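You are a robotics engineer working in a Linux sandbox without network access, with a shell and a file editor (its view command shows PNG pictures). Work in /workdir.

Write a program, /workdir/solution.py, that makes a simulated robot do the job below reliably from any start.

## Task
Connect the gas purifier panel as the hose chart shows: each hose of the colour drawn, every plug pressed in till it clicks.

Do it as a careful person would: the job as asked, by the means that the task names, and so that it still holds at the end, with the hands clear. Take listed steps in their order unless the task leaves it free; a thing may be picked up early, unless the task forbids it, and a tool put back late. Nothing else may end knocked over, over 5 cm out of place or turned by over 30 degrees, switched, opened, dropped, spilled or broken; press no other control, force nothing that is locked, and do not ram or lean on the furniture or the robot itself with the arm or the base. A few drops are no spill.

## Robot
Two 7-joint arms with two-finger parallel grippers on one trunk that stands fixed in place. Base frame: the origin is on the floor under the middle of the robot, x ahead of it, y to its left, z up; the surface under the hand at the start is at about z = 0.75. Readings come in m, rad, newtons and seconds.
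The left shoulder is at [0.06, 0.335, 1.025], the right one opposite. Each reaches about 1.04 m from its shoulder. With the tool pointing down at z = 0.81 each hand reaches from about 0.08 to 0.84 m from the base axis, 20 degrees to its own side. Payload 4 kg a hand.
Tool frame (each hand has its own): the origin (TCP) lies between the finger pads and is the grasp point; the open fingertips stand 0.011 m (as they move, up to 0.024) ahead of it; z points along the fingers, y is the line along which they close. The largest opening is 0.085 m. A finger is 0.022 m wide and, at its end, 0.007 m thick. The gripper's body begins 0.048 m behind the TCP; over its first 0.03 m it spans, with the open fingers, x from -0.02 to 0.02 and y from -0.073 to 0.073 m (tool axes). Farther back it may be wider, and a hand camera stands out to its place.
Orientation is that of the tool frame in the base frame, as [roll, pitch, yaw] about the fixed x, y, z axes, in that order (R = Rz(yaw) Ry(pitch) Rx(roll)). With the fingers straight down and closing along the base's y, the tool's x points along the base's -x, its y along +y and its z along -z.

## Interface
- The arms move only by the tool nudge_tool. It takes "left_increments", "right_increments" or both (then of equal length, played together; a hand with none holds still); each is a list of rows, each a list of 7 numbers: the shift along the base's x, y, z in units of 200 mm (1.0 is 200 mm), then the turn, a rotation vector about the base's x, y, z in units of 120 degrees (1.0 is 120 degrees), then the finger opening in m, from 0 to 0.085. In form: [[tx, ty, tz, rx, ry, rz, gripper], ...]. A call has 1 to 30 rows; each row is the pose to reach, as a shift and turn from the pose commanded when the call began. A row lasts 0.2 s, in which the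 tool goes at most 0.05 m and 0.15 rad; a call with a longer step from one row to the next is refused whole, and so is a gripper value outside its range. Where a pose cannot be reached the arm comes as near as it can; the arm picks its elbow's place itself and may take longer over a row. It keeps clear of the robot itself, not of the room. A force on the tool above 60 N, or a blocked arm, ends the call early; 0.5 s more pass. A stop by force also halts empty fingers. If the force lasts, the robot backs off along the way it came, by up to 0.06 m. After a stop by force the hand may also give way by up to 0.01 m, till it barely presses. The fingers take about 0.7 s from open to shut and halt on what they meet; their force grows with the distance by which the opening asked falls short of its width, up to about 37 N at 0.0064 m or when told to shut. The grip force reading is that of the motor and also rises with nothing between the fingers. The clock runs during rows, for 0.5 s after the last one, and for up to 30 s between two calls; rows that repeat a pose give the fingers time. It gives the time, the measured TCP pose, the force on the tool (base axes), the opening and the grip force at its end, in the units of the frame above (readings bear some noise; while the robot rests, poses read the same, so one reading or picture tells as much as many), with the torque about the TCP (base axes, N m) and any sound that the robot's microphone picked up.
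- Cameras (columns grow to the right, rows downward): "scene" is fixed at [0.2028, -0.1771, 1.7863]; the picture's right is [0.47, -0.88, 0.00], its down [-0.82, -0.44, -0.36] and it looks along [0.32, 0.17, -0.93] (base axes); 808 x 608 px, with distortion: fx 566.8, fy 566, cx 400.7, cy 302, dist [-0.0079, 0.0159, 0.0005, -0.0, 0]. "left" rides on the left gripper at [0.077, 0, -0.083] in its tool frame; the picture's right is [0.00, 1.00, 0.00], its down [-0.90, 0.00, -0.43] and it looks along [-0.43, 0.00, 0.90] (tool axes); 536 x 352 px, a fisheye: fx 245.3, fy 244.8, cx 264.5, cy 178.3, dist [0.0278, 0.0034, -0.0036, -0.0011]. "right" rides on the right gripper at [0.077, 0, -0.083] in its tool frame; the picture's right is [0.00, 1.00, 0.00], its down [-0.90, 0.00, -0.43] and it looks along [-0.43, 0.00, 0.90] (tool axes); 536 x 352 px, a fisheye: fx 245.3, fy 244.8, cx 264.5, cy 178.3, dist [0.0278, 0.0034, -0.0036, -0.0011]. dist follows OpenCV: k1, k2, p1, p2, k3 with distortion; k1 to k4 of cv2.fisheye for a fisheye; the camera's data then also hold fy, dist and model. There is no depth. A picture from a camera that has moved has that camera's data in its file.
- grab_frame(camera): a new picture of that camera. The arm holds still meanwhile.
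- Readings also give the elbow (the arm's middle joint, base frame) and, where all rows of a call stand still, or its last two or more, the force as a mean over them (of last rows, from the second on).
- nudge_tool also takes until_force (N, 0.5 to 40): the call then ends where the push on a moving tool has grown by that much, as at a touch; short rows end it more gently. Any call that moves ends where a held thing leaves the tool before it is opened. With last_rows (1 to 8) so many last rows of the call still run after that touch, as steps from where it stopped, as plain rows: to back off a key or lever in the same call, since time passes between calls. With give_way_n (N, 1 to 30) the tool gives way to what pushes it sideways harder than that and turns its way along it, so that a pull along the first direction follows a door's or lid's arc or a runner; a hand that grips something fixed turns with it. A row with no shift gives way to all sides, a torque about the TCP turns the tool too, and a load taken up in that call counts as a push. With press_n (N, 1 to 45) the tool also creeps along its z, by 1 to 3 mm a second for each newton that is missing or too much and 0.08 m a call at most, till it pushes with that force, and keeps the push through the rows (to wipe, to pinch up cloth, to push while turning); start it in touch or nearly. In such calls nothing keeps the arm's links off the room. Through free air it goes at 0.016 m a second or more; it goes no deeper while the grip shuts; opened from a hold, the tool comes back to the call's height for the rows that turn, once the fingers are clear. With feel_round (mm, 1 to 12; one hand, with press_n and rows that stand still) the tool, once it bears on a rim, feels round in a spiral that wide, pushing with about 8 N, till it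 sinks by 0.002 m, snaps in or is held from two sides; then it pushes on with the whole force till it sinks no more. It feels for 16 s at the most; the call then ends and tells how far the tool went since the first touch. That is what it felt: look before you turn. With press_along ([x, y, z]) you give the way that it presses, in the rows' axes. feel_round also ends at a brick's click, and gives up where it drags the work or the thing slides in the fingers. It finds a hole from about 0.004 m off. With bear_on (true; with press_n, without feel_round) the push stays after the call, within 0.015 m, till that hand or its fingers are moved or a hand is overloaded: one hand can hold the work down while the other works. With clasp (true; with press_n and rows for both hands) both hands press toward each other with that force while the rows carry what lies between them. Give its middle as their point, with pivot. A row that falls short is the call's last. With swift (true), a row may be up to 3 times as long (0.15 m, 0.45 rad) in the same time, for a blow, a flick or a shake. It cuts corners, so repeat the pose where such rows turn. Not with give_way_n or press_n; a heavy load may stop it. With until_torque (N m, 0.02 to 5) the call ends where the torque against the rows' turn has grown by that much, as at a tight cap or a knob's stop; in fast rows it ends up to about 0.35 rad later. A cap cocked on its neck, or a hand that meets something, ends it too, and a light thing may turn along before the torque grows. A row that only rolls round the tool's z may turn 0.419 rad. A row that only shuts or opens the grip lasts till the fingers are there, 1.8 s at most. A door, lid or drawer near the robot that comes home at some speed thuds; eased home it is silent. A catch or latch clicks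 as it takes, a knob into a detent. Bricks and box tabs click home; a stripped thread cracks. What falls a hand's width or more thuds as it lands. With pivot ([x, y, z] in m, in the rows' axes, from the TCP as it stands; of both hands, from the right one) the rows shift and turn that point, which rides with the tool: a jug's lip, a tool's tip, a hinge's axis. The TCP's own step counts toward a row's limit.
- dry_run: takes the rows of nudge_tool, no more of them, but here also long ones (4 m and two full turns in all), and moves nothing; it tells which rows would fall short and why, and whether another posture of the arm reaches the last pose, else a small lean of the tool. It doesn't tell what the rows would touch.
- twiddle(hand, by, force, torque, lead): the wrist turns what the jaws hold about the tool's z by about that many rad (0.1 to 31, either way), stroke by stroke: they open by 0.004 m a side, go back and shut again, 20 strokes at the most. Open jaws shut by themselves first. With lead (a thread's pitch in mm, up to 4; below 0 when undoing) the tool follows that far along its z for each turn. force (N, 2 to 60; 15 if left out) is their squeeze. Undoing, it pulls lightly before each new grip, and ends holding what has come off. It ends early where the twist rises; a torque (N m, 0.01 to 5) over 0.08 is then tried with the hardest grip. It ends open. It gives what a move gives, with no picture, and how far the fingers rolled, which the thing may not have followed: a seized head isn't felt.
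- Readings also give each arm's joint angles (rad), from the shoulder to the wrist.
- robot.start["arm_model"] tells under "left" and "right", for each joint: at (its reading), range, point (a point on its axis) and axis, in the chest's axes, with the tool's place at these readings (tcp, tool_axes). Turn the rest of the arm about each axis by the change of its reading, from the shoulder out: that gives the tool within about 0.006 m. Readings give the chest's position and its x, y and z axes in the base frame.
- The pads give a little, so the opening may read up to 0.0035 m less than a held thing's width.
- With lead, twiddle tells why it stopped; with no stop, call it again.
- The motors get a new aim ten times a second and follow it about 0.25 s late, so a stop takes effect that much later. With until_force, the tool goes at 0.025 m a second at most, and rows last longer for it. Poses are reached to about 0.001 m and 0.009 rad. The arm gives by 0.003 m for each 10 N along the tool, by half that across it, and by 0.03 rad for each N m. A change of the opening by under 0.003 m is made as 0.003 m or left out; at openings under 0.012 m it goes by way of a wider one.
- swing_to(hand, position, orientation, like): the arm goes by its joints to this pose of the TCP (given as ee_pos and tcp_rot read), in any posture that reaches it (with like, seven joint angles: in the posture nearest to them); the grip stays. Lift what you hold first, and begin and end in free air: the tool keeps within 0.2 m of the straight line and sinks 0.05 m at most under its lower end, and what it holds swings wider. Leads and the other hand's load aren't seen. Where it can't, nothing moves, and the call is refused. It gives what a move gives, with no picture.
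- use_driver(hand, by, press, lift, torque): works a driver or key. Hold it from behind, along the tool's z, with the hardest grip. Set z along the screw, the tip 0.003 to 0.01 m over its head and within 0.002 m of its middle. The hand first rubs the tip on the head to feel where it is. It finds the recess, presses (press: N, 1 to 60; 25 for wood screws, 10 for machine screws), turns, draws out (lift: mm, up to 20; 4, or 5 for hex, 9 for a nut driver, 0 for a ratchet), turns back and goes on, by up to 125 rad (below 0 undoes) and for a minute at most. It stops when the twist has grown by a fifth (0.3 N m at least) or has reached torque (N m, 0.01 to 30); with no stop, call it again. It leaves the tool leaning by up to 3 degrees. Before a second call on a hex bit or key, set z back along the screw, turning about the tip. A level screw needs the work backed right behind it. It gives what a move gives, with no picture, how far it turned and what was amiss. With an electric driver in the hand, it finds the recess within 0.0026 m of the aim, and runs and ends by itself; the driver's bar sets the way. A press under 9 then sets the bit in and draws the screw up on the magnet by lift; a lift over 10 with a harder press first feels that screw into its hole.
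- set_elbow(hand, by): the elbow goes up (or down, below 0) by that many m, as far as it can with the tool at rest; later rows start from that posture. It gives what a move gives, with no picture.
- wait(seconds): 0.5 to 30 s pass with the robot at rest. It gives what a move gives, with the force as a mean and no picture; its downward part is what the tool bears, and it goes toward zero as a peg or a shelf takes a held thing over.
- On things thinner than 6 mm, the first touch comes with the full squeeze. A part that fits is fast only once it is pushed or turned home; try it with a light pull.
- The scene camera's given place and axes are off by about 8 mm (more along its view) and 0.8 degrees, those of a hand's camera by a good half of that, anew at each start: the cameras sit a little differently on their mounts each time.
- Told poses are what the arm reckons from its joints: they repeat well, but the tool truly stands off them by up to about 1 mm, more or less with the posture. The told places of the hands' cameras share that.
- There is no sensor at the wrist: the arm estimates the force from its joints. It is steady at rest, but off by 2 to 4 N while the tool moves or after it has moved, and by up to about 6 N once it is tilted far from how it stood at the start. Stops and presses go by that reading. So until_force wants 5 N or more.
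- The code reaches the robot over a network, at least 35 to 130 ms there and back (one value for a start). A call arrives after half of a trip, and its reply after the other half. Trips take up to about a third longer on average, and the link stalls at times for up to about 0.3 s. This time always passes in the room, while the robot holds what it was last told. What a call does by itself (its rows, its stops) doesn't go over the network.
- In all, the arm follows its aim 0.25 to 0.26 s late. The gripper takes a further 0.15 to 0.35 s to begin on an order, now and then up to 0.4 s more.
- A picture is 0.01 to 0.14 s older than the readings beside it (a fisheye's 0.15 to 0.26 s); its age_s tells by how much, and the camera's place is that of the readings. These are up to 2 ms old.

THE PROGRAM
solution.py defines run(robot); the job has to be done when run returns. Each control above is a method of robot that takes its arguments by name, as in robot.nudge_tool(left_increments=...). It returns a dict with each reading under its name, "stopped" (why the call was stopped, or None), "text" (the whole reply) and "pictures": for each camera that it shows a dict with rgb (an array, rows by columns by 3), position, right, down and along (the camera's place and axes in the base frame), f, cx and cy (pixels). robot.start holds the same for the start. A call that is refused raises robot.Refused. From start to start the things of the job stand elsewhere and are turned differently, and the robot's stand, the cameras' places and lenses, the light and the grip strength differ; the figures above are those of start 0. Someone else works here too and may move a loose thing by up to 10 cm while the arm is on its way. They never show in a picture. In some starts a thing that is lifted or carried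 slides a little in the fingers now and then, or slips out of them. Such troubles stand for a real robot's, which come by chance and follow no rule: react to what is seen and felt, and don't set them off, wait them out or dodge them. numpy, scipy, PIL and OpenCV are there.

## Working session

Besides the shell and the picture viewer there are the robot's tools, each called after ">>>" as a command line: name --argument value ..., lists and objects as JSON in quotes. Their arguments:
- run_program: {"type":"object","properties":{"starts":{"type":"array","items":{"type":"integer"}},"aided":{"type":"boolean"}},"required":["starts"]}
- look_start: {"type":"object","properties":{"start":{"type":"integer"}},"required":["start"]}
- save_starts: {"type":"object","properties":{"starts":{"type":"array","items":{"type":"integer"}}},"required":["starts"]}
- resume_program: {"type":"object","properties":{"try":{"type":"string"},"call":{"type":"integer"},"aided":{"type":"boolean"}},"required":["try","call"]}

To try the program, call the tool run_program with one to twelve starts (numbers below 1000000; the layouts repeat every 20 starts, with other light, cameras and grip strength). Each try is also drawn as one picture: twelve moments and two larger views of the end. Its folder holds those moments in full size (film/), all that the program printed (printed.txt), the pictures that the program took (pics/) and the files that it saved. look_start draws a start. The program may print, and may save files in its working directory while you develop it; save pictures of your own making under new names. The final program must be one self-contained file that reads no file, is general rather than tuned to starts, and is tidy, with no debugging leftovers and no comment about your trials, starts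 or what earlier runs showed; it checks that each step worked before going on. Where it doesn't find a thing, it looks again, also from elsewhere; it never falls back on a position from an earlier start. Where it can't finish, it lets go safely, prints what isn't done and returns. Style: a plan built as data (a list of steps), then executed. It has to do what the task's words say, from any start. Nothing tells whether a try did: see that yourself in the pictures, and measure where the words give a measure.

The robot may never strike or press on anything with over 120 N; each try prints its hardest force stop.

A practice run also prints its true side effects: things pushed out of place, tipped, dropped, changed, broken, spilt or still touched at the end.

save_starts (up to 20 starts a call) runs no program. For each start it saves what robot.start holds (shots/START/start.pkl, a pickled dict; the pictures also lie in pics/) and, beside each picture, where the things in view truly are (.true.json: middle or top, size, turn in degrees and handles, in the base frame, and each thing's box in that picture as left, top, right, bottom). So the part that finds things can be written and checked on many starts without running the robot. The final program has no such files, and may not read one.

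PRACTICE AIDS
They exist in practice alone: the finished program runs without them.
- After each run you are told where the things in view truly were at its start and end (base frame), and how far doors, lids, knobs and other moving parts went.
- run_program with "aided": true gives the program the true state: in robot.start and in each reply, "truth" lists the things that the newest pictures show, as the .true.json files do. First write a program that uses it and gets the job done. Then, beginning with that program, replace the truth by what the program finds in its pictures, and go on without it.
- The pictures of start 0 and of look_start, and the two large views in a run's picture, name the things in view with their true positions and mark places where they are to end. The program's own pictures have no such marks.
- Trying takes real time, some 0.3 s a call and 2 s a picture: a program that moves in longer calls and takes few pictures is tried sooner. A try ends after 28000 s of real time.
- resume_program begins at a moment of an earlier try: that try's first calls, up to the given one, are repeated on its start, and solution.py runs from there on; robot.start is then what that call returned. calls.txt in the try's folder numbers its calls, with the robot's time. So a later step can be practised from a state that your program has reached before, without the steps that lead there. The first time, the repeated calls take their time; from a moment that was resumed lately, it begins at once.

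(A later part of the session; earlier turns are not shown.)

```bash
cd /workdir; ls; cat lib.py; echo ------; cat cam.py; echo ------; cat geo.py
```

```text
cal6.pkl
cam.py
exp.py
geo.py
kin.py
kin2.py
lib.py
mont.py
pics
runs
shots
solution.py
start0
sw.py
tab.py
tri.py
v
import time, pickle, os
import numpy as np, cv2
from scipy.spatial.transform import Rotation as Rot

def unit(v):
    v=np.asarray(v,float); return v/np.linalg.norm(v)
def frame(z,x):
    z=unit(z); x=np.asarray(x,float); x=unit(x-z*(x@z)); return np.column_stack([x,np.cross(z,x),z])
DOWN=frame([0,0,-1],[-1,0,0])
def rotv(v): return Rot.from_rotvec(v).as_matrix()

class Dev:
    def __init__(s,robot):
        s.r=robot; s.last=robot.start; s.n=0
        s.cmd={h:s.pose(h) for h in ('left','right')}
        s.grip={h:min(0.085,robot.start[h+'_width']) for h in ('left','right')}
    def pose(s,h):
        return np.array(s.last[h+'_ee_pos'],float),Rot.from_euler('xyz',s.last[h+'_tcp_rot']).as_matrix()
    def rows(s,h,p,R,g,n):
        p0,R0=s.cmd[h]
        w=Rot.from_matrix(R@R0.T).as_rotvec()
        return [list((p-p0)*k/n/0.2)+list(w*k/n/np.radians(120))+[g] for k in range(1,n+1)]
    def go(s,step=0.04,hold=0,**kw):
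        tg={h:kw.pop(h) for h in ('left','right') if h in kw}
        n=1
        for h in tg:
            t=list(tg[h])+[None]*3
            p=s.cmd[h][0] if t[0] is None else np.array(t[0],float); R=s.cmd[h][1] if t[1] is None else t[1]; g=s.grip[h] if t[2] is None else t[2]
            tg[h]=(p,R,g)
            n=max(n,int(np.ceil(np.linalg.norm(p-s.cmd[h][0])/step)),int(np.ceil(Rot.from_matrix(R@s.cmd[h][1].T).magnitude()/0.14)))
        args={}
        for h,(p,R,g) in tg.items():
            r=s.rows(h,p,R,g,n); args[h+'_increments']=r+[r[-1]]*hold
        t0=time.time()
        s.last=s.r.nudge_tool(**args,**kw)
        for h,(p,R,g) in tg.items():
            s.grip[h]=g
            pp,RR=s.pose(h)
            bad=np.linalg.norm(pp-p)>0.004 or Rot.from_matrix(RR@R.T).magnitude()>0.03
            s.cmd[h]=(p,R) if not (s.last['stopped'] or bad) else s.pose(h)
            extra=[l for l in s.last['text'].split('\n') if not l.startswith(('t:','left_','right_','chest','left joints','right joints'))]
            if extra: print('   >>',extra)
            print(f"{h} t={s.last['t']} real={time.time()-t0:.1f} err={np.round((pp-p)*1000,1)} rot={np.round(np.degrees(Rot.from_matrix(RR@R.T).as_rotvec()),1)} F={s.last[h+'_contact_force']} w={s.last[h+'_width']} gf={s.last[h+'_finger_force']} stop={s.last['stopped']} pics={list(s.last.get('pictures',{}))}")
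        return s.last
    def pic(s,cam,name=None):
        t0=time.time()
        r=s.r.grab_frame(camera=cam)
        p=dict(r['pictures'][cam]); p['state']={k:v for k,v in s.last.items() if k not in('pictures',)}
        p['truth']=r.get('truth')
        name=name or f'{s.n:02d}_{cam}'; s.n+=1
        pickle.dump(p,open(name+'.pkl','wb'))
        print('pic',name,round(time.time()-t0,1),list(r.keys()) if s.n==1 else '')
        return p

    def wait(s,t):
        s.last=s.r.wait(seconds=t); return s.last
    def truth(s,key='plug'):
        return [t for t in s.last.get('truth',[]) if key in t['name']]
def lean(az,phi):
    """tool leaning phi from vertical with the wrist toward azimuth az; camera on the low side"""
    az=np.radians(az); phi=np.radians(phi); h=np.array([np.cos(az),np.sin(az),0])
    return frame(-h*np.sin(phi)+np.array([0,0,-np.cos(phi)]),h*np.cos(phi)+np.array([0,0,-np.sin(phi)]))
def yaw(a): return rotv([0,0,np.radians(a)])

def wrap(a): return (a+np.pi)%(2*np.pi)-np.pi
class Arm:
    def __init__(s,h,st):
        m=st['arm_model'][h]; c=np.array(st['chest position']); s.sg=1 if h=='left' else -1
        s.at=np.array(m['at']); s.rng=np.array(m['range']); s.pt=np.array(m['point'])+c; s.ax=np.array(m['axis']); s.ax/=np.linalg.norm(s.ax,axis=1)[:,None]
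        s.tcp=np.array(m['tcp'])+c; s.R0=np.array(m['tool_axes']).T
    def fk(s,q):
        R=np.eye(3); t=np.zeros(3); P=[];A=[]
        Qs=None
        for i in range(7):
            p=R@s.pt[i]+t; a=R@s.ax[i]; P.append(p);A.append(a)
            Q=cv2.Rodrigues(a*(q[i]-s.at[i]))[0]; R=Q@R; t=Q@(t-p)+p
        return R@s.tcp+t,R@s.R0,np.array(P),np.array(A)
    def ik(s,p,R,psi=60):
        psi=np.radians(psi)
        S=s.pt[1]; W=p-0.3095*R[:,2]; d=np.linalg.norm(W-S); n=(W-S)/d
        if d>0.732: return None
        up=unit(np.array([0,0,1])-n*n[2]); side=np.cross(up,n)*s.sg
        t=(0.4208**2-0.3145**2+d*d)/(2*d); r=np.sqrt(0.4208**2-t*t)
        E=S+n*t+r*(up*np.cos(psi)+side*np.sin(psi)); m=-up*np.sin(psi)+side*np.cos(psi)
        q=np.array([0,1.1,-1.2,1.6,1.4,0.9,2.0])
        for _ in range(100):
            x,Q,P,A=s.fk(q); e=np.r_[p-x,0.3*Rot.from_matrix(R@Q.T).as_rotvec(),m@(E-P[3])]
            if np.linalg.norm(e)<2e-4:
                q=wrap(q)
                if q[5]>0: q[4]=wrap(q[4]+np.pi); q[5]*=-1; q[6]=wrap(q[6]+np.pi)
                return q
            J=np.vstack([np.cross(A,x-P).T,0.3*A.T,np.r_[np.cross(A[:3],P[3]-P[:3])@m,0,0,0,0]])
            dq=J.T@np.linalg.solve(J@J.T+1e-5*np.eye(7),e); q+=dq*min(1,0.4/np.abs(dq).max())
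def swing(s,h,p,R,psi=60):
    p=np.array(p,float); q=s.arms[h].ik(p,R,psi); t0=time.time()
    s.last=s.r.swing_to(hand=h,position=list(p),orientation=list(Rot.from_matrix(R).as_euler('xyz')),like=list(q))
    s.cmd[h]=(p,R); pp,RR=s.pose(h)
    print(f"SWING {h} t={s.last['t']} real={time.time()-t0:.1f} err={np.round((pp-p)*1000,1)} q={s.last[h+'_joint angles']} want={q.round(2)} stop={s.last['stopped']}",[l for l in s.last['text'].split('\n') if not l.startswith(('t:','left_','right_','chest','left joints','right joints'))])
Dev.swing=swing
def mk(robot):
    d=Dev(robot); st=pickle.load(open('/workdir/shots/0/start.pkl','rb')); d.arms={h:Arm(h,st) for h in ('left','right')}; return d
def axis_of(p,near):
    """true body centre and tip direction of the plug nearest to a point"""
    pl=min((t for t in p['truth'] if 'plug' in t['name']),key=lambda t:np.linalg.norm(np.array(t['centre'])-near))
    y,t=np.radians([pl['yaw'],pl['tilt']])
    tail=np.array([-np.sin(y)*np.sin(t),np.cos(y)*np.sin(t),np.cos(t)])
    print('   true',pl['centre'],pl['yaw'],pl['tilt'])
    return np.array(pl['centre'])+0.003*tail,-tail
def take_pose(c,dirn,az,phi=30,G=np.array([-0.003,0,0.0155])):
    az=np.radians(az); phi=np.radians(phi); h=np.array([np.cos(az),np.sin(az),0]); h=unit(h-dirn*(h@dirn))
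    R=frame(-h*np.sin(phi)+dirn*np.cos(phi),h*np.cos(phi)+dirn*np.sin(phi))
    return c-0.003*dirn-R@G,R
LAY=dict(zip('HE H AIR I1 I2 I3 I4 O1 O2 O3 O4 CARRIER FUEL FLAME'.split(),np.array([(66,150),(0,150),(-66,150)]+[(a,78) for a in(78,26,-26,-78)]+[(a,-78) for a in(78,26,-26,-78)]+[(66,-150),(0,-150),(-66,-150)])/1000))
def sock(n,x=(0.5548,-0.0216,0.790,-0.0401)):
    c,s=np.cos(x[3]),np.sin(x[3]); a,b=LAY[n]; return np.array([x[0]+c*a-s*b,x[1]+s*a+c*b,x[2]])
def near(p,q):
    t=min((t for t in p['truth'] if 'plug' in t['name']),key=lambda t:np.linalg.norm(np.array(t['centre'])-q)); return t['centre'],t['tilt']
------
import numpy as np, cv2, pickle
from scipy.spatial.transform import Rotation as Rot
class Cam:
    def __init__(s,p):
        s.rgb=p['rgb']; s.pos=np.array(p['position'],float)
        R=np.column_stack([p['right'],p['down'],p['along']]); u,_,v=np.linalg.svd(R); s.R=u@v
        s.fx=p['f']; s.fy=p.get('fy',p['f']); s.cx=p['cx']; s.cy=p['cy']; s.k=np.array(p['dist'],float); s.fish=p['model']=='fisheye'
    def project(s,P):
        q=(np.asarray(P,float)-s.pos)@s.R
        x,y,z=q[...,0],q[...,1],q[...,2]
        if s.fish:
            r=np.hypot(x,y)+1e-12; t=np.arctan2(r,z); t2=t*t
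            m=t*(1+t2*(s.k[0]+t2*(s.k[1]+t2*(s.k[2]+t2*s.k[3]))))/r
            a,b=x*m,y*m
        else:
            x=x/z;y=y/z;r2=x*x+y*y;m=1+r2*(s.k[0]+r2*(s.k[1]+r2*s.k[4]))
            a=x*m+2*s.k[2]*x*y+s.k[3]*(r2+2*x*x); b=y*m+s.k[2]*(r2+2*y*y)+2*s.k[3]*x*y
        return np.stack([a*s.fx+s.cx,b*s.fy+s.cy],-1)
    def ray(s,uv):
        uv=np.asarray(uv,float); a=(uv[...,0]-s.cx)/s.fx; b=(uv[...,1]-s.cy)/s.fy
        if s.fish:
            d=np.hypot(a,b)+1e-12; t=d.copy()
            for _ in range(8):
                t2=t*t; t=d/(1+t2*(s.k[0]+t2*(s.k[1]+t2*(s.k[2]+t2*s.k[3]))))
            q=np.stack([a/d*np.sin(t),b/d*np.sin(t),np.cos(t)],-1)
        else:
            x,y=a.copy(),b.copy()
            for _ in range(6):
                r2=x*x+y*y;m=1+r2*(s.k[0]+r2*(s.k[1]+r2*s.k[4]))
                x=(a-2*s.k[2]*x*y-s.k[3]*(r2+2*x*x))/m; y=(b-s.k[2]*(r2+2*y*y)-2*s.k[3]*x*y)/m
            q=np.stack([x,y,np.ones_like(x)],-1); q/=np.linalg.norm(q,axis=-1,keepdims=True)
        return q@s.R.T
    def onz(s,uv,z):
        d=s.ray(uv); return s.pos+d*((z-s.pos[2])/d[...,2])[...,None]
    def ortho(s,x0,x1,y0,y1,z,res):
        X,Y=np.meshgrid(np.arange(x1,x0,-res),np.arange(y1,y0,-res),indexing='ij')
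        uv=s.project(np.stack([X,Y,X*0+z],-1)).astype(np.float32)
        return cv2.remap(s.rgb,uv[...,0],uv[...,1],cv2.INTER_CUBIC)
def L(f): return pickle.load(open(f,'rb'))
def save(f,rgb): cv2.imwrite(f,cv2.cvtColor(rgb,cv2.COLOR_RGB2BGR))
------
from cam import *
import glob,copy
from scipy.optimize import least_squares
LAY=np.array([(66,150),(0,150),(-66,150)]+[(a,78) for a in(78,26,-26,-78)]+[(a,-78) for a in(78,26,-26,-78)]+[(66,-150),(0,-150),(-66,-150)])/1000
def ring(res,n):
    r=np.hypot(*np.mgrid[-n:n+1,-n:n+1])*res
    t=1-np.clip((0.0035-r)/res+.5,0,1)-0.75*np.clip((0.0013-abs(r-0.009))/res+.5,0,1)
    return cv2.GaussianBlur(t.astype(np.float32),(0,0),0.0006/res)
def patch(c,P,res,n):
    g=np.mgrid[-n:n+1,-n:n+1]*res
    uv=c.project(np.stack([P[0]+g[0],P[1]+g[1],g[0]*0+P[2]],-1)).astype(np.float32)
    return cv2.remap(c.rgb.astype(np.float32).mean(2),uv[...,0],uv[...,1],cv2.INTER_CUBIC)
def find(c,P,rad=0.012,res=0.0004):
    T=ring(res,29); m=int(rad/res); I=patch(c,P,res,29+m)
    s=cv2.matchTemplate(I,T,cv2.TM_CCOEFF_NORMED); i,j=np.unravel_index(s.argmax(),s.shape)
    if min(i,j)==0 or max(i,j)==2*m: return None,0
    sub=lambda a,b,c:0.5*(a-c)/(a-2*b+c)
    Q=P+np.array([i-m+sub(*s[i-1:i+2,j]),j-m+sub(*s[i,j-1:j+2]),0])*res
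    return c.project(Q),s[i,j]
def place(x,lay=LAY):
    c,s=np.cos(x[3]),np.sin(x[3]); return np.c_[x[0]+c*lay[:,0]-s*lay[:,1],x[1]+s*lay[:,0]+c*lay[:,1],np.full(len(lay),x[2])]
def coarse(c,z=0.79,res=0.001):
    X,Y=np.meshgrid(np.arange(0.3,0.9,res),np.arange(-0.4,0.45,res),indexing='ij')
    uv=c.project(np.stack([X,Y,X*0+z],-1)).astype(np.float32)
    I=cv2.remap(c.rgb.astype(np.float32).mean(2),uv[...,0],uv[...,1],cv2.INTER_LINEAR)
    s=np.pad(cv2.matchTemplate(I+np.random.randn(*I.shape).astype(np.float32),ring(res,12),cv2.TM_CCOEFF_NORMED),12)
    s=cv2.dilate(np.clip(s,0,1)**2,np.ones((9,9)))[::2,::2]
    best=(0,)
    for a in np.radians(np.arange(-30,31,1.5)):
        o=np.round(place([0,0,0,a])[:,:2]/res/2).astype(int)
        t=sum(np.roll(s,(-i,-j),(0,1)) for i,j in o); i,j=np.unravel_index(t.argmax(),t.shape)
        if t[i,j]>best[0]: best=(t[i,j],[X[2*i,2*j],Y[2*i,2*j],z,a])
    return best
def adj(c,x):
    c2=copy.copy(c); c2.pos=c.pos+c.R@x[:3]; c2.R=c.R@Rot.from_rotvec(x[3:6]).as_matrix(); return c2
if __name__=='__main__':
    fs=sorted(glob.glob('runs/005_start6/*t.pkl')); cs=[Cam(L(f)) for f in fs]; hs=[int('left' in f) for f in fs]
    sc,x=coarse(cs[0]); print(sc,x)
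    v=np.r_[x,np.zeros(12),np.zeros(28)]
    for it in range(4):
        obs=[]
        for i,c in enumerate(cs):
            c2=adj(c,v[4+6*hs[i]:])
            for k,P in enumerate(place(v,LAY+v[16:].reshape(14,2))):
                uv,s=find(c2,P,0.014 if it==0 else 0.005)
                if s>0.75: obs.append((i,k,uv,s))
        def res(v):
            P=place(v,LAY+v[16:].reshape(14,2)); U=[adj(c,v[4+6*h:]).project(P) for c,h in zip(cs,hs)]
            return np.r_[np.concatenate([U[i][k]-uv for i,k,uv,s in obs])/0.3,v[4:16]/np.tile([.004]*3+[.008]*3,2),v[16:]/0.002]
        r=least_squares(res,v,loss='soft_l1',x_scale=0.001); v=r.x
        e=r.fun[:2*len(obs)].reshape(-1,2)*0.3
        print(len(obs),np.median([o[3] for o in obs]),e.std(0),v[:4].round(4),(v[4:16]*1000).round(1))
    print(((LAY+v[16:].reshape(14,2))*1000).round(1).tolist())
    for i in range(len(cs)):
        m=np.array([o[0]==i for o in obs]); print(fs[i],m.sum(),e[m].mean(0).round(2),e[m].std(0).round(2))
    pickle.dump(v,open('cal6.pkl','wb'))
    c=adj(cs[7],v[4:]); res_=0.0003
    A,B=np.meshgrid(np.arange(0.13,-0.13,-res_),np.arange(0.21,-0.21,-res_),indexing='ij')
    uv=c.project(place(v,np.c_[A.ravel(),B.ravel()])).reshape(*A.shape,2).astype(np.float32)
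    save('v/o.png',cv2.remap(c.rgb,uv[...,0],uv[...,1],cv2.INTER_CUBIC))
```

```bash
cd /workdir; cat exp.py; ls runs; cat mont.py; cat kin.py | head -80; ls runs/012_start6 runs/009_start6
```

```text
def run(robot):
    out=[]
    def st(v):
        r=robot.nudge_tool(left_increments=[list(np.array(v[:3])/0.2)+list(np.array(v[3:])/np.radians(120))+[0]]*3)
        out.append((np.array(v),r['left_ee_pos'],r['left_tcp_rot'],r['left_contact_force'],r['left_moment'],r['left_joint angles'])); print(out[-1])
    st([0,0,0.004,0,0,0])
    for i in range(6):
        v=np.zeros(6); v[i]=0.003 if i<3 else 0.01
        st(v); st(-2*v); st(v)
    pickle.dump(out,open('stiff.pkl','wb'))
002_start1
003_start0
004_start6
005_start6
006_start6
007_start6
008_start6
009_start6
010_start6
011_start6
012_start6
import sys,cv2,numpy as np,pickle
def load(f):
    if f.endswith('.pkl'): return cv2.cvtColor(pickle.load(open(f,'rb'))['rgb'],cv2.COLOR_RGB2BGR)
    return cv2.imread(f)
def mont(files,cols,scale,out='v/m.png'):
    ims=[load(f) if isinstance(f,str) else f for f in files]
    H,W=ims[0].shape[:2]; W=int(W*scale);H=int(H*scale)
    o=[]
    for f,i in zip(files,ims):
        s=min(W/i.shape[1],H/i.shape[0]); i=cv2.resize(i,None,fx=s,fy=s,interpolation=cv2.INTER_CUBIC if s>1 else cv2.INTER_AREA)
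        c=np.zeros((H,W,3),np.uint8); c[:min(H,i.shape[0]),:min(W,i.shape[1])]=i[:H,:W]
        if isinstance(f,str): cv2.putText(c,f.split('/')[-1],(4,14),0,0.5,(0,255,255),1)
        o.append(c)
    while len(o)%cols: o.append(o[0]*0)
    cv2.imwrite(out,np.vstack([np.hstack(o[i:i+cols]) for i in range(0,len(o),cols)]))
if __name__=='__main__':
    mont(sys.argv[3:],int(sys.argv[1]),float(sys.argv[2]))
import numpy as np, pickle
from scipy.spatial.transform import Rotation as Rot
st=pickle.load(open('/workdir/shots/0/start.pkl','rb'))
def rod(a,t):
    K=np.array([[0,-a[2],a[1]],[a[2],0,-a[0]],[-a[1],a[0],0]]); return np.eye(3)+np.sin(t)*K+(1-np.cos(t))*K@K
class Arm:
    def __init__(s,h,st=st):
        m=st['arm_model'][h]; c=np.array(st['chest position'])
        s.at=np.array(m['at']); s.rng=np.array(m['range']); s.pt=np.array(m['point'])+c; s.ax=np.array(m['axis']); s.ax/=np.linalg.norm(s.ax,axis=1)[:,None]
        s.tcp=np.array(m['tcp'])+c; s.R0=np.array(m['tool_axes']).T
    def fk(s,q):
        R=np.eye(3); t=np.zeros(3); P=[];A=[]
        for i in range(7):
            p=R@s.pt[i]+t; a=R@s.ax[i]; P.append(p);A.append(a)
            Q=rod(a,q[i]-s.at[i]); R=Q@R; t=Q@(t-p)+p
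        return R@s.tcp+t,R@s.R0,np.array(P),np.array(A)
    def ik(s,p,R,q,it=100):
        q=np.array(q,float)
        for _ in range(it):
            x,Q,P,A=s.fk(q); e=np.r_[p-x,0.3*Rot.from_matrix(R@Q.T).as_rotvec()]
            if np.linalg.norm(e)<2e-4: return q,True
            J=np.vstack([np.cross(A,x-P).T,0.3*A.T])
            dq=J.T@np.linalg.solve(J@J.T+1e-4*np.eye(6),e); dq*=min(1,0.3/np.abs(dq).max())
            q=np.clip(q+dq,s.rng[:,0],s.rng[:,1])
        return q,False
if __name__=='__main__':
    a=Arm('right'); x,R,P,A=a.fk(a.at); print(x,R); print(np.linalg.norm(P[3]-P[1]),np.linalg.norm(P[5]-P[3]),np.linalg.norm(x-P[5]))
    for h in ('left','right'):
        a=Arm(h)
        for q in ([0,0,0,0,0,0,0],):
            print(h,a.fk(np.array(q,float))[:3])
runs/009_start6:
00_left.pkl
01_right.pkl
02_scene.pkl
03_left.pkl
04_right.pkl
05_scene.pkl
calls.txt
film
film.png
pics
printed.txt
solution.py

runs/012_start6:
calls.txt
film
film.png
printed.txt
solution.py
stiff.pkl
```

```bash
cd /workdir; for r in 006 007 008 009 010 011; do echo "=== $r"; sed -n '/^def run/,$p' runs/${r}_start6/solution.py; done; cat runs/008_start6/calls.txt | cut -c1-150 | head -70
```

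```text
=== 006
def run(robot):
    d=mk(robot)
    for h,sg in (('left',1),('right',-1)):
        try: d.swing(h,[0.40,sg*0.22,1.02],lean(sg*130,30))
        except robot.Refused as e: print('REFUSED',e); return
    R=yaw(11)@DOWN
    P=np.array([0.411,-0.3025,0.757])
    d.swing('right',P+[0,0,0.10],R)
    d.go(right=(P+[0,0,0.0185],R,0.03),hold=1)
    d.go(right=(None,None,0.0))
    d.go(right=(P+[0,0,0.25],R))
    d.go(right=([0.36,-0.07,1.11],lean(-115,25)),left=([0.36,0.10,0.96],lean(115,30),0.05),hold=4)
    p=d.pic('left'); d.pic('scene'); d.pic('right')
    c,a=axis_of(p,[0.38,0,0.88]); print(c,a,[t for t in p['truth'] if t['centre'][2]>0.8])
    t,R=take_pose(c,a,115)
    d.go(left=(t+R@[0.05,0,-0.03],R),hold=2); p=d.pic('left'); axis_of(p,c)
    d.go(left=(t,R),hold=2); p=d.pic('left'); axis_of(p,c)
    d.go(left=(None,None,0.0)); p=d.pic('left'); axis_of(p,c); d.pic('scene')
    d.go(left=([0.36,0.07,1.11],lean(115,30)),right=([0.36,-0.10,0.98],lean(-115,30)),hold=1); d.pic('scene')
    d.go(right=(None,None,0.05)); d.wait(1); d.pic('scene');  p=d.pic('right'); axis_of(p,[0.38,0,0.92])
=== 007
def run(robot):
    d=mk(robot); d.grip['right']=0
    for i in range(8):
        d.wait(0.5); print(d.last['t']); axis_of(d.last,[0.38,0,0.88])
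    p=d.pic('left'); c,a=axis_of(p,[0.38,0,0.88])
    t,R=take_pose(c,a,115)
    d.go(left=(t+R@[0.05,0,-0.03],R),hold=2); p=d.pic('left'); axis_of(p,c)
    d.go(left=(t+R@[0.02,0,-0.012],R),hold=2); p=d.pic('left'); axis_of(p,c)
    d.go(left=(t,R),hold=2); p=d.pic('left'); axis_of(p,c)
    d.wait(1); p=d.pic('left'); axis_of(p,c); d.pic('right')
    d.go(left=(None,None,0.0)); p=d.pic('left'); axis_of(p,c); d.pic('right')
=== 008
def run(robot):
    d=mk(robot); d.grip['right']=0; d.grip['left']=0
    d.go(left=([0.38,0.07,1.08],lean(115,30)),right=([0.38,-0.07,0.94],lean(-115,30)),hold=1); d.pic('left');d.pic('right')
    d.go(right=(None,None,0.05)); d.go(right=([0.36,-0.16,0.98],)); 
    for i in range(4):
        d.wait(0.5); print(d.last['t']); axis_of(d.last,[0.38,0,0.88])
    d.pic('left'); p=d.pic('right'); c,a=axis_of(p,[0.38,0,0.88]);print([t for t in p['truth'] if t['centre'][2]>0.8])
    t,R=take_pose(c,a,-115)
    d.go(right=(t+R@[0.05,0,-0.03],R),hold=2); p=d.pic('right'); axis_of(p,c)
    d.go(right=(t,R),hold=2); p=d.pic('right'); axis_of(p,c)
    d.go(right=(None,None,0.0)); p=d.pic('right'); axis_of(p,c); d.pic('left')
    d.go(left=([0.45,0.05,0.90],lean(135,30)),right=([0.45,-0.10,0.90],lean(-135,30)),hold=2); d.pic('left');d.pic('right'); p=d.pic('scene')
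    print([t for t in p['truth'] if t['centre'][2]>0.8])
=== 009
def run(robot):
    d=mk(robot); d.grip['right']=0; d.grip['left']=0
    tip={}
    for h,c,phi in (('left',[0.457,0.043,0.881],24),('right',[0.459,-0.091,0.878],16)):
        p,R=d.pose(h); tip[h]=R.T@(np.array(c)-p)+0.023*np.array([np.sin(np.radians(phi)),0,np.cos(np.radians(phi))]); print(h,tip[h]); tip[h][1]=0
    RL=lean(160,24); RR=lean(-110,35); S=sock('O1'); print(S)
    pl=S-RL@tip['left']
    d.go(left=(pl+[0,0,0.06],RL),right=(S+[0,-0.16,0.12],RR))
    d.go(left=(pl+[0,0,0.004],RL),right=(S+[0,-0.16,0.07],RR),hold=2); print(near(d.pic('left'),S)); d.pic('right'); d.pic('scene')
    for k in range(1,13):
        d.go(left=(pl+[0,0,0.004-0.002*k],RL),hold=1); d.cmd['left']=(pl+[0,0,0.004-0.002*k],RL); print(0.004-0.002*k,d.last['left_moment'],near(d.last,S))
        if abs(d.last['left_contact_force'][2])>30: break
    d.pic('left'); d.pic('right'); d.pic('scene')
=== 010
def run(robot):
    d=mk(robot); d.grip['right']=0; d.grip['left']=0; S=sock('O1')
    def st(h,v,g=0,**kw):
        r=d.last=robot.nudge_tool(**{h+'_increments':[list(np.array(v)/0.2)+[0,0,0,g]]*2},**kw)
        print(r['t'],r[h+'_ee_pos'],r[h+'_contact_force'],near(r,S),r['stopped'],[l for l in r['text'].split('\n') if not l.startswith(('t:','left_','right_','chest','left joints','right joints'))],[k for k in r if not k.startswith(('t','left','right','chest','pict','stop'))])
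        return r
    for k in range(12):
        r=st('left',[0,0,-0.002])
        if 'click' in r['text'] or r['left_contact_force'][2]>38: break
    st('left',[0,0,-0.003]); d.pic('left')
    for k in range(16):
        r=st('left',[0,0,0.004])
        if r['left_contact_force'][2]<-25 or near(r,S)[0][2]>0.815: break
    d.pic('left')
=== 011
def run(robot):
    d=mk(robot); d.grip['right']=0; d.grip['left']=0; S=sock('O1')
    tip=np.array([9.78e-03,0,4.303e-02]); R0=lean(160,24)
    def mv(p,R,n=None,**kw):
        r=d.last=robot.nudge_tool(left_increments=d.rows('left',p,R,0,n or 2),**kw)
        d.cmd['left']=(p,R); return r
    for off,tilt in ((0,0),(0.002,0),(0.003,0),(0.004,0),(0.006,0),(0,8),(0,15)):
        R=lean(160,24+tilt); p=S+[off,0,0]-R@tip
        mv(p+[0,0,0.004],R,3)
        for dep in (0.012,0.030):
            r=mv(p-[0,0,dep],R,4)
            print(off,tilt,dep,r['t'],'depth',round((p[2]-r['left_ee_pos'][2])*1000,1),r['left_contact_force'],near(r,S),r['stopped'],r.get('heard'))
            if off>0.001 and near(r,S)[0][2]>0.8115: break
        r=mv(p+[0,0,0.012],R,4); print('   out',near(r,S),r.get('heard'),(R.T@(np.array(near(r,S)[0])-r['left_ee_pos'])).round(4))
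1 8.7 s swing_to
2 19.8 s swing_to
3 22.8 s swing_to
4 24.7 s nudge_tool
5 26.2 s nudge_tool
6 28.0 s nudge_tool
7 31.0 s nudge_tool
8 32.1 s wait
9 33.3 s wait
10 34.4 s wait
11 35.5 s wait
12 36.7 s wait
13 37.8 s wait
14 38.9 s wait
15 40.0 s wait
16 40.2 s grab_frame
17 41.7 s nudge_tool
18 41.9 s grab_frame
19 43.1 s nudge_tool
20 43.2 s grab_frame
21 44.5 s nudge_tool
22 44.6 s grab_frame
23 46.2 s wait
24 46.4 s grab_frame
25 46.5 s grab_frame
26 48.1 s nudge_tool
27 48.3 s grab_frame
28 48.4 s grab_frame
29 50.6 s nudge_tool
30 50.7 s grab_frame
31 50.8 s grab_frame
32 52.2 s nudge_tool
33 53.5 s nudge_tool
34 54.6 s wait
35 55.7 s wait
36 56.9 s wait
37 58.0 s wait
38 58.1 s grab_frame
39 58.3 s grab_frame
40 60.2 s nudge_tool
41 60.3 s grab_frame
42 61.7 s nudge_tool
43 61.9 s grab_frame
44 63.3 s nudge_tool
45 63.4 s grab_frame
46 63.5 s grab_frame
47 65.8 s nudge_tool
48 65.9 s grab_frame
49 66.1 s grab_frame
50 66.2 s grab_frame
```

View /workdir/start0/pics/000_scene.png

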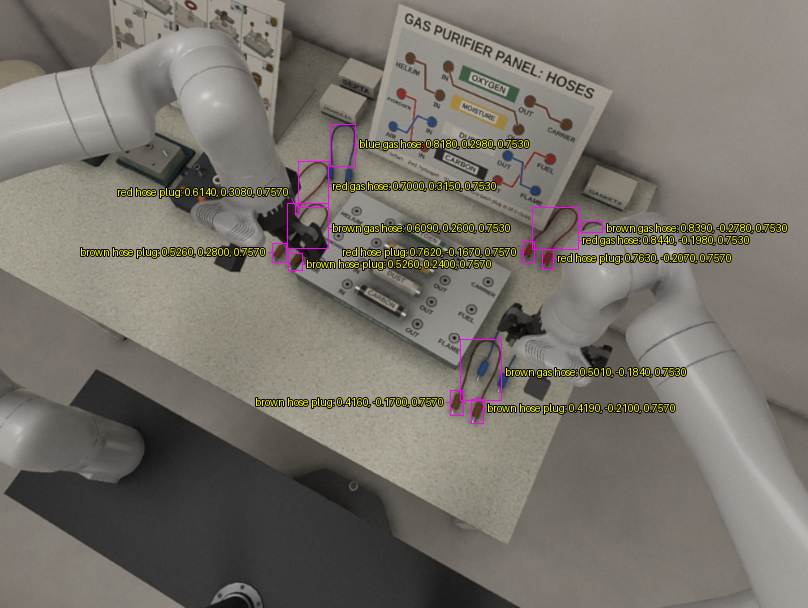

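View /workdir/runs/009_start6/film.png

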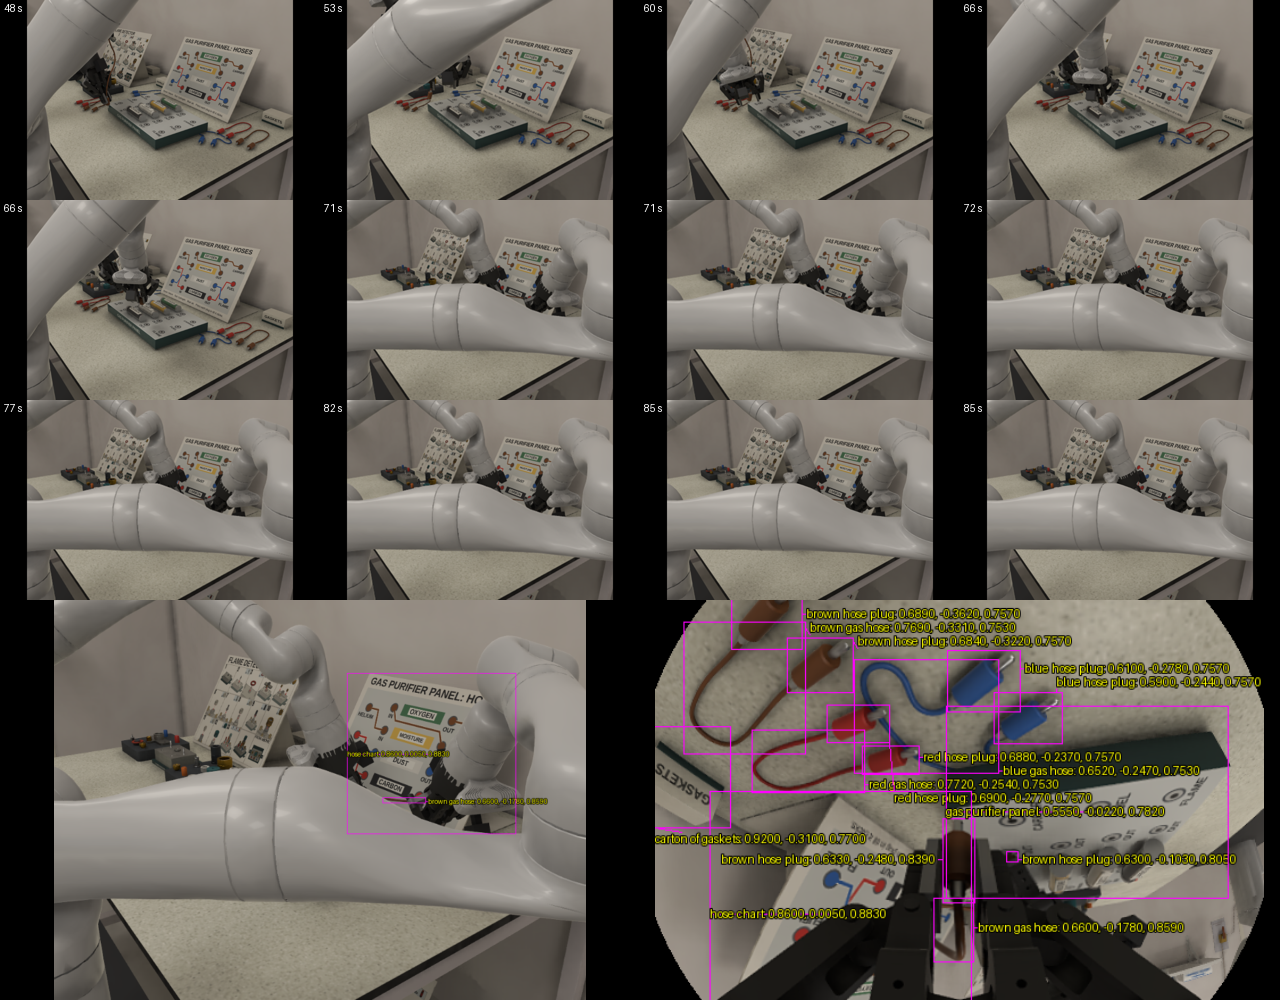

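```bash
cd /workdir; ls runs/008_start6/*.pkl runs/007_start6/*.pkl runs/006_start6/*.pkl runs/004_start6/*.pkl; python3 mont.py 3 1.15 runs/008_start6/*t.pkl
```

```text
runs/004_start6/00_right.pkl
runs/004_start6/01_right.pkl
runs/004_start6/02_right.pkl
runs/004_start6/03_right.pkl
runs/004_start6/04_scene.pkl
runs/004_start6/05_scene.pkl
runs/004_start6/06_left.pkl
runs/004_start6/07_left.pkl
runs/004_start6/08_left.pkl
runs/004_start6/09_left.pkl
runs/004_start6/10_left.pkl
runs/004_start6/11_left.pkl
runs/004_start6/12_left.pkl
runs/004_start6/13_left.pkl
runs/004_start6/14_scene.pkl
runs/004_start6/15_right.pkl
runs/004_start6/16_left.pkl
runs/004_start6/17_left.pkl
runs/004_start6/18_left.pkl
runs/006_start6/00_left.pkl
runs/006_start6/01_scene.pkl
runs/006_start6/02_right.pkl
runs/006_start6/03_left.pkl
runs/006_start6/04_left.pkl
runs/006_start6/05_left.pkl
runs/006_start6/06_scene.pkl
runs/006_start6/07_scene.pkl
runs/006_start6/08_scene.pkl
runs/006_start6/09_right.pkl
runs/007_start6/00_left.pkl
runs/007_start6/01_left.pkl
runs/007_start6/02_left.pkl
runs/007_start6/03_left.pkl
runs/007_start6/04_left.pkl
runs/007_start6/05_right.pkl
runs/007_start6/06_left.pkl
runs/007_start6/07_right.pkl
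runs/008_start6/00_left.pkl
runs/008_start6/01_right.pkl
runs/008_start6/02_left.pkl
runs/008_start6/03_right.pkl
runs/008_start6/04_right.pkl
runs/008_start6/05_right.pkl
runs/008_start6/06_right.pkl
runs/008_start6/07_left.pkl
runs/008_start6/08_left.pkl
runs/008_start6/09_right.pkl
runs/008_start6/10_scene.pkl
```

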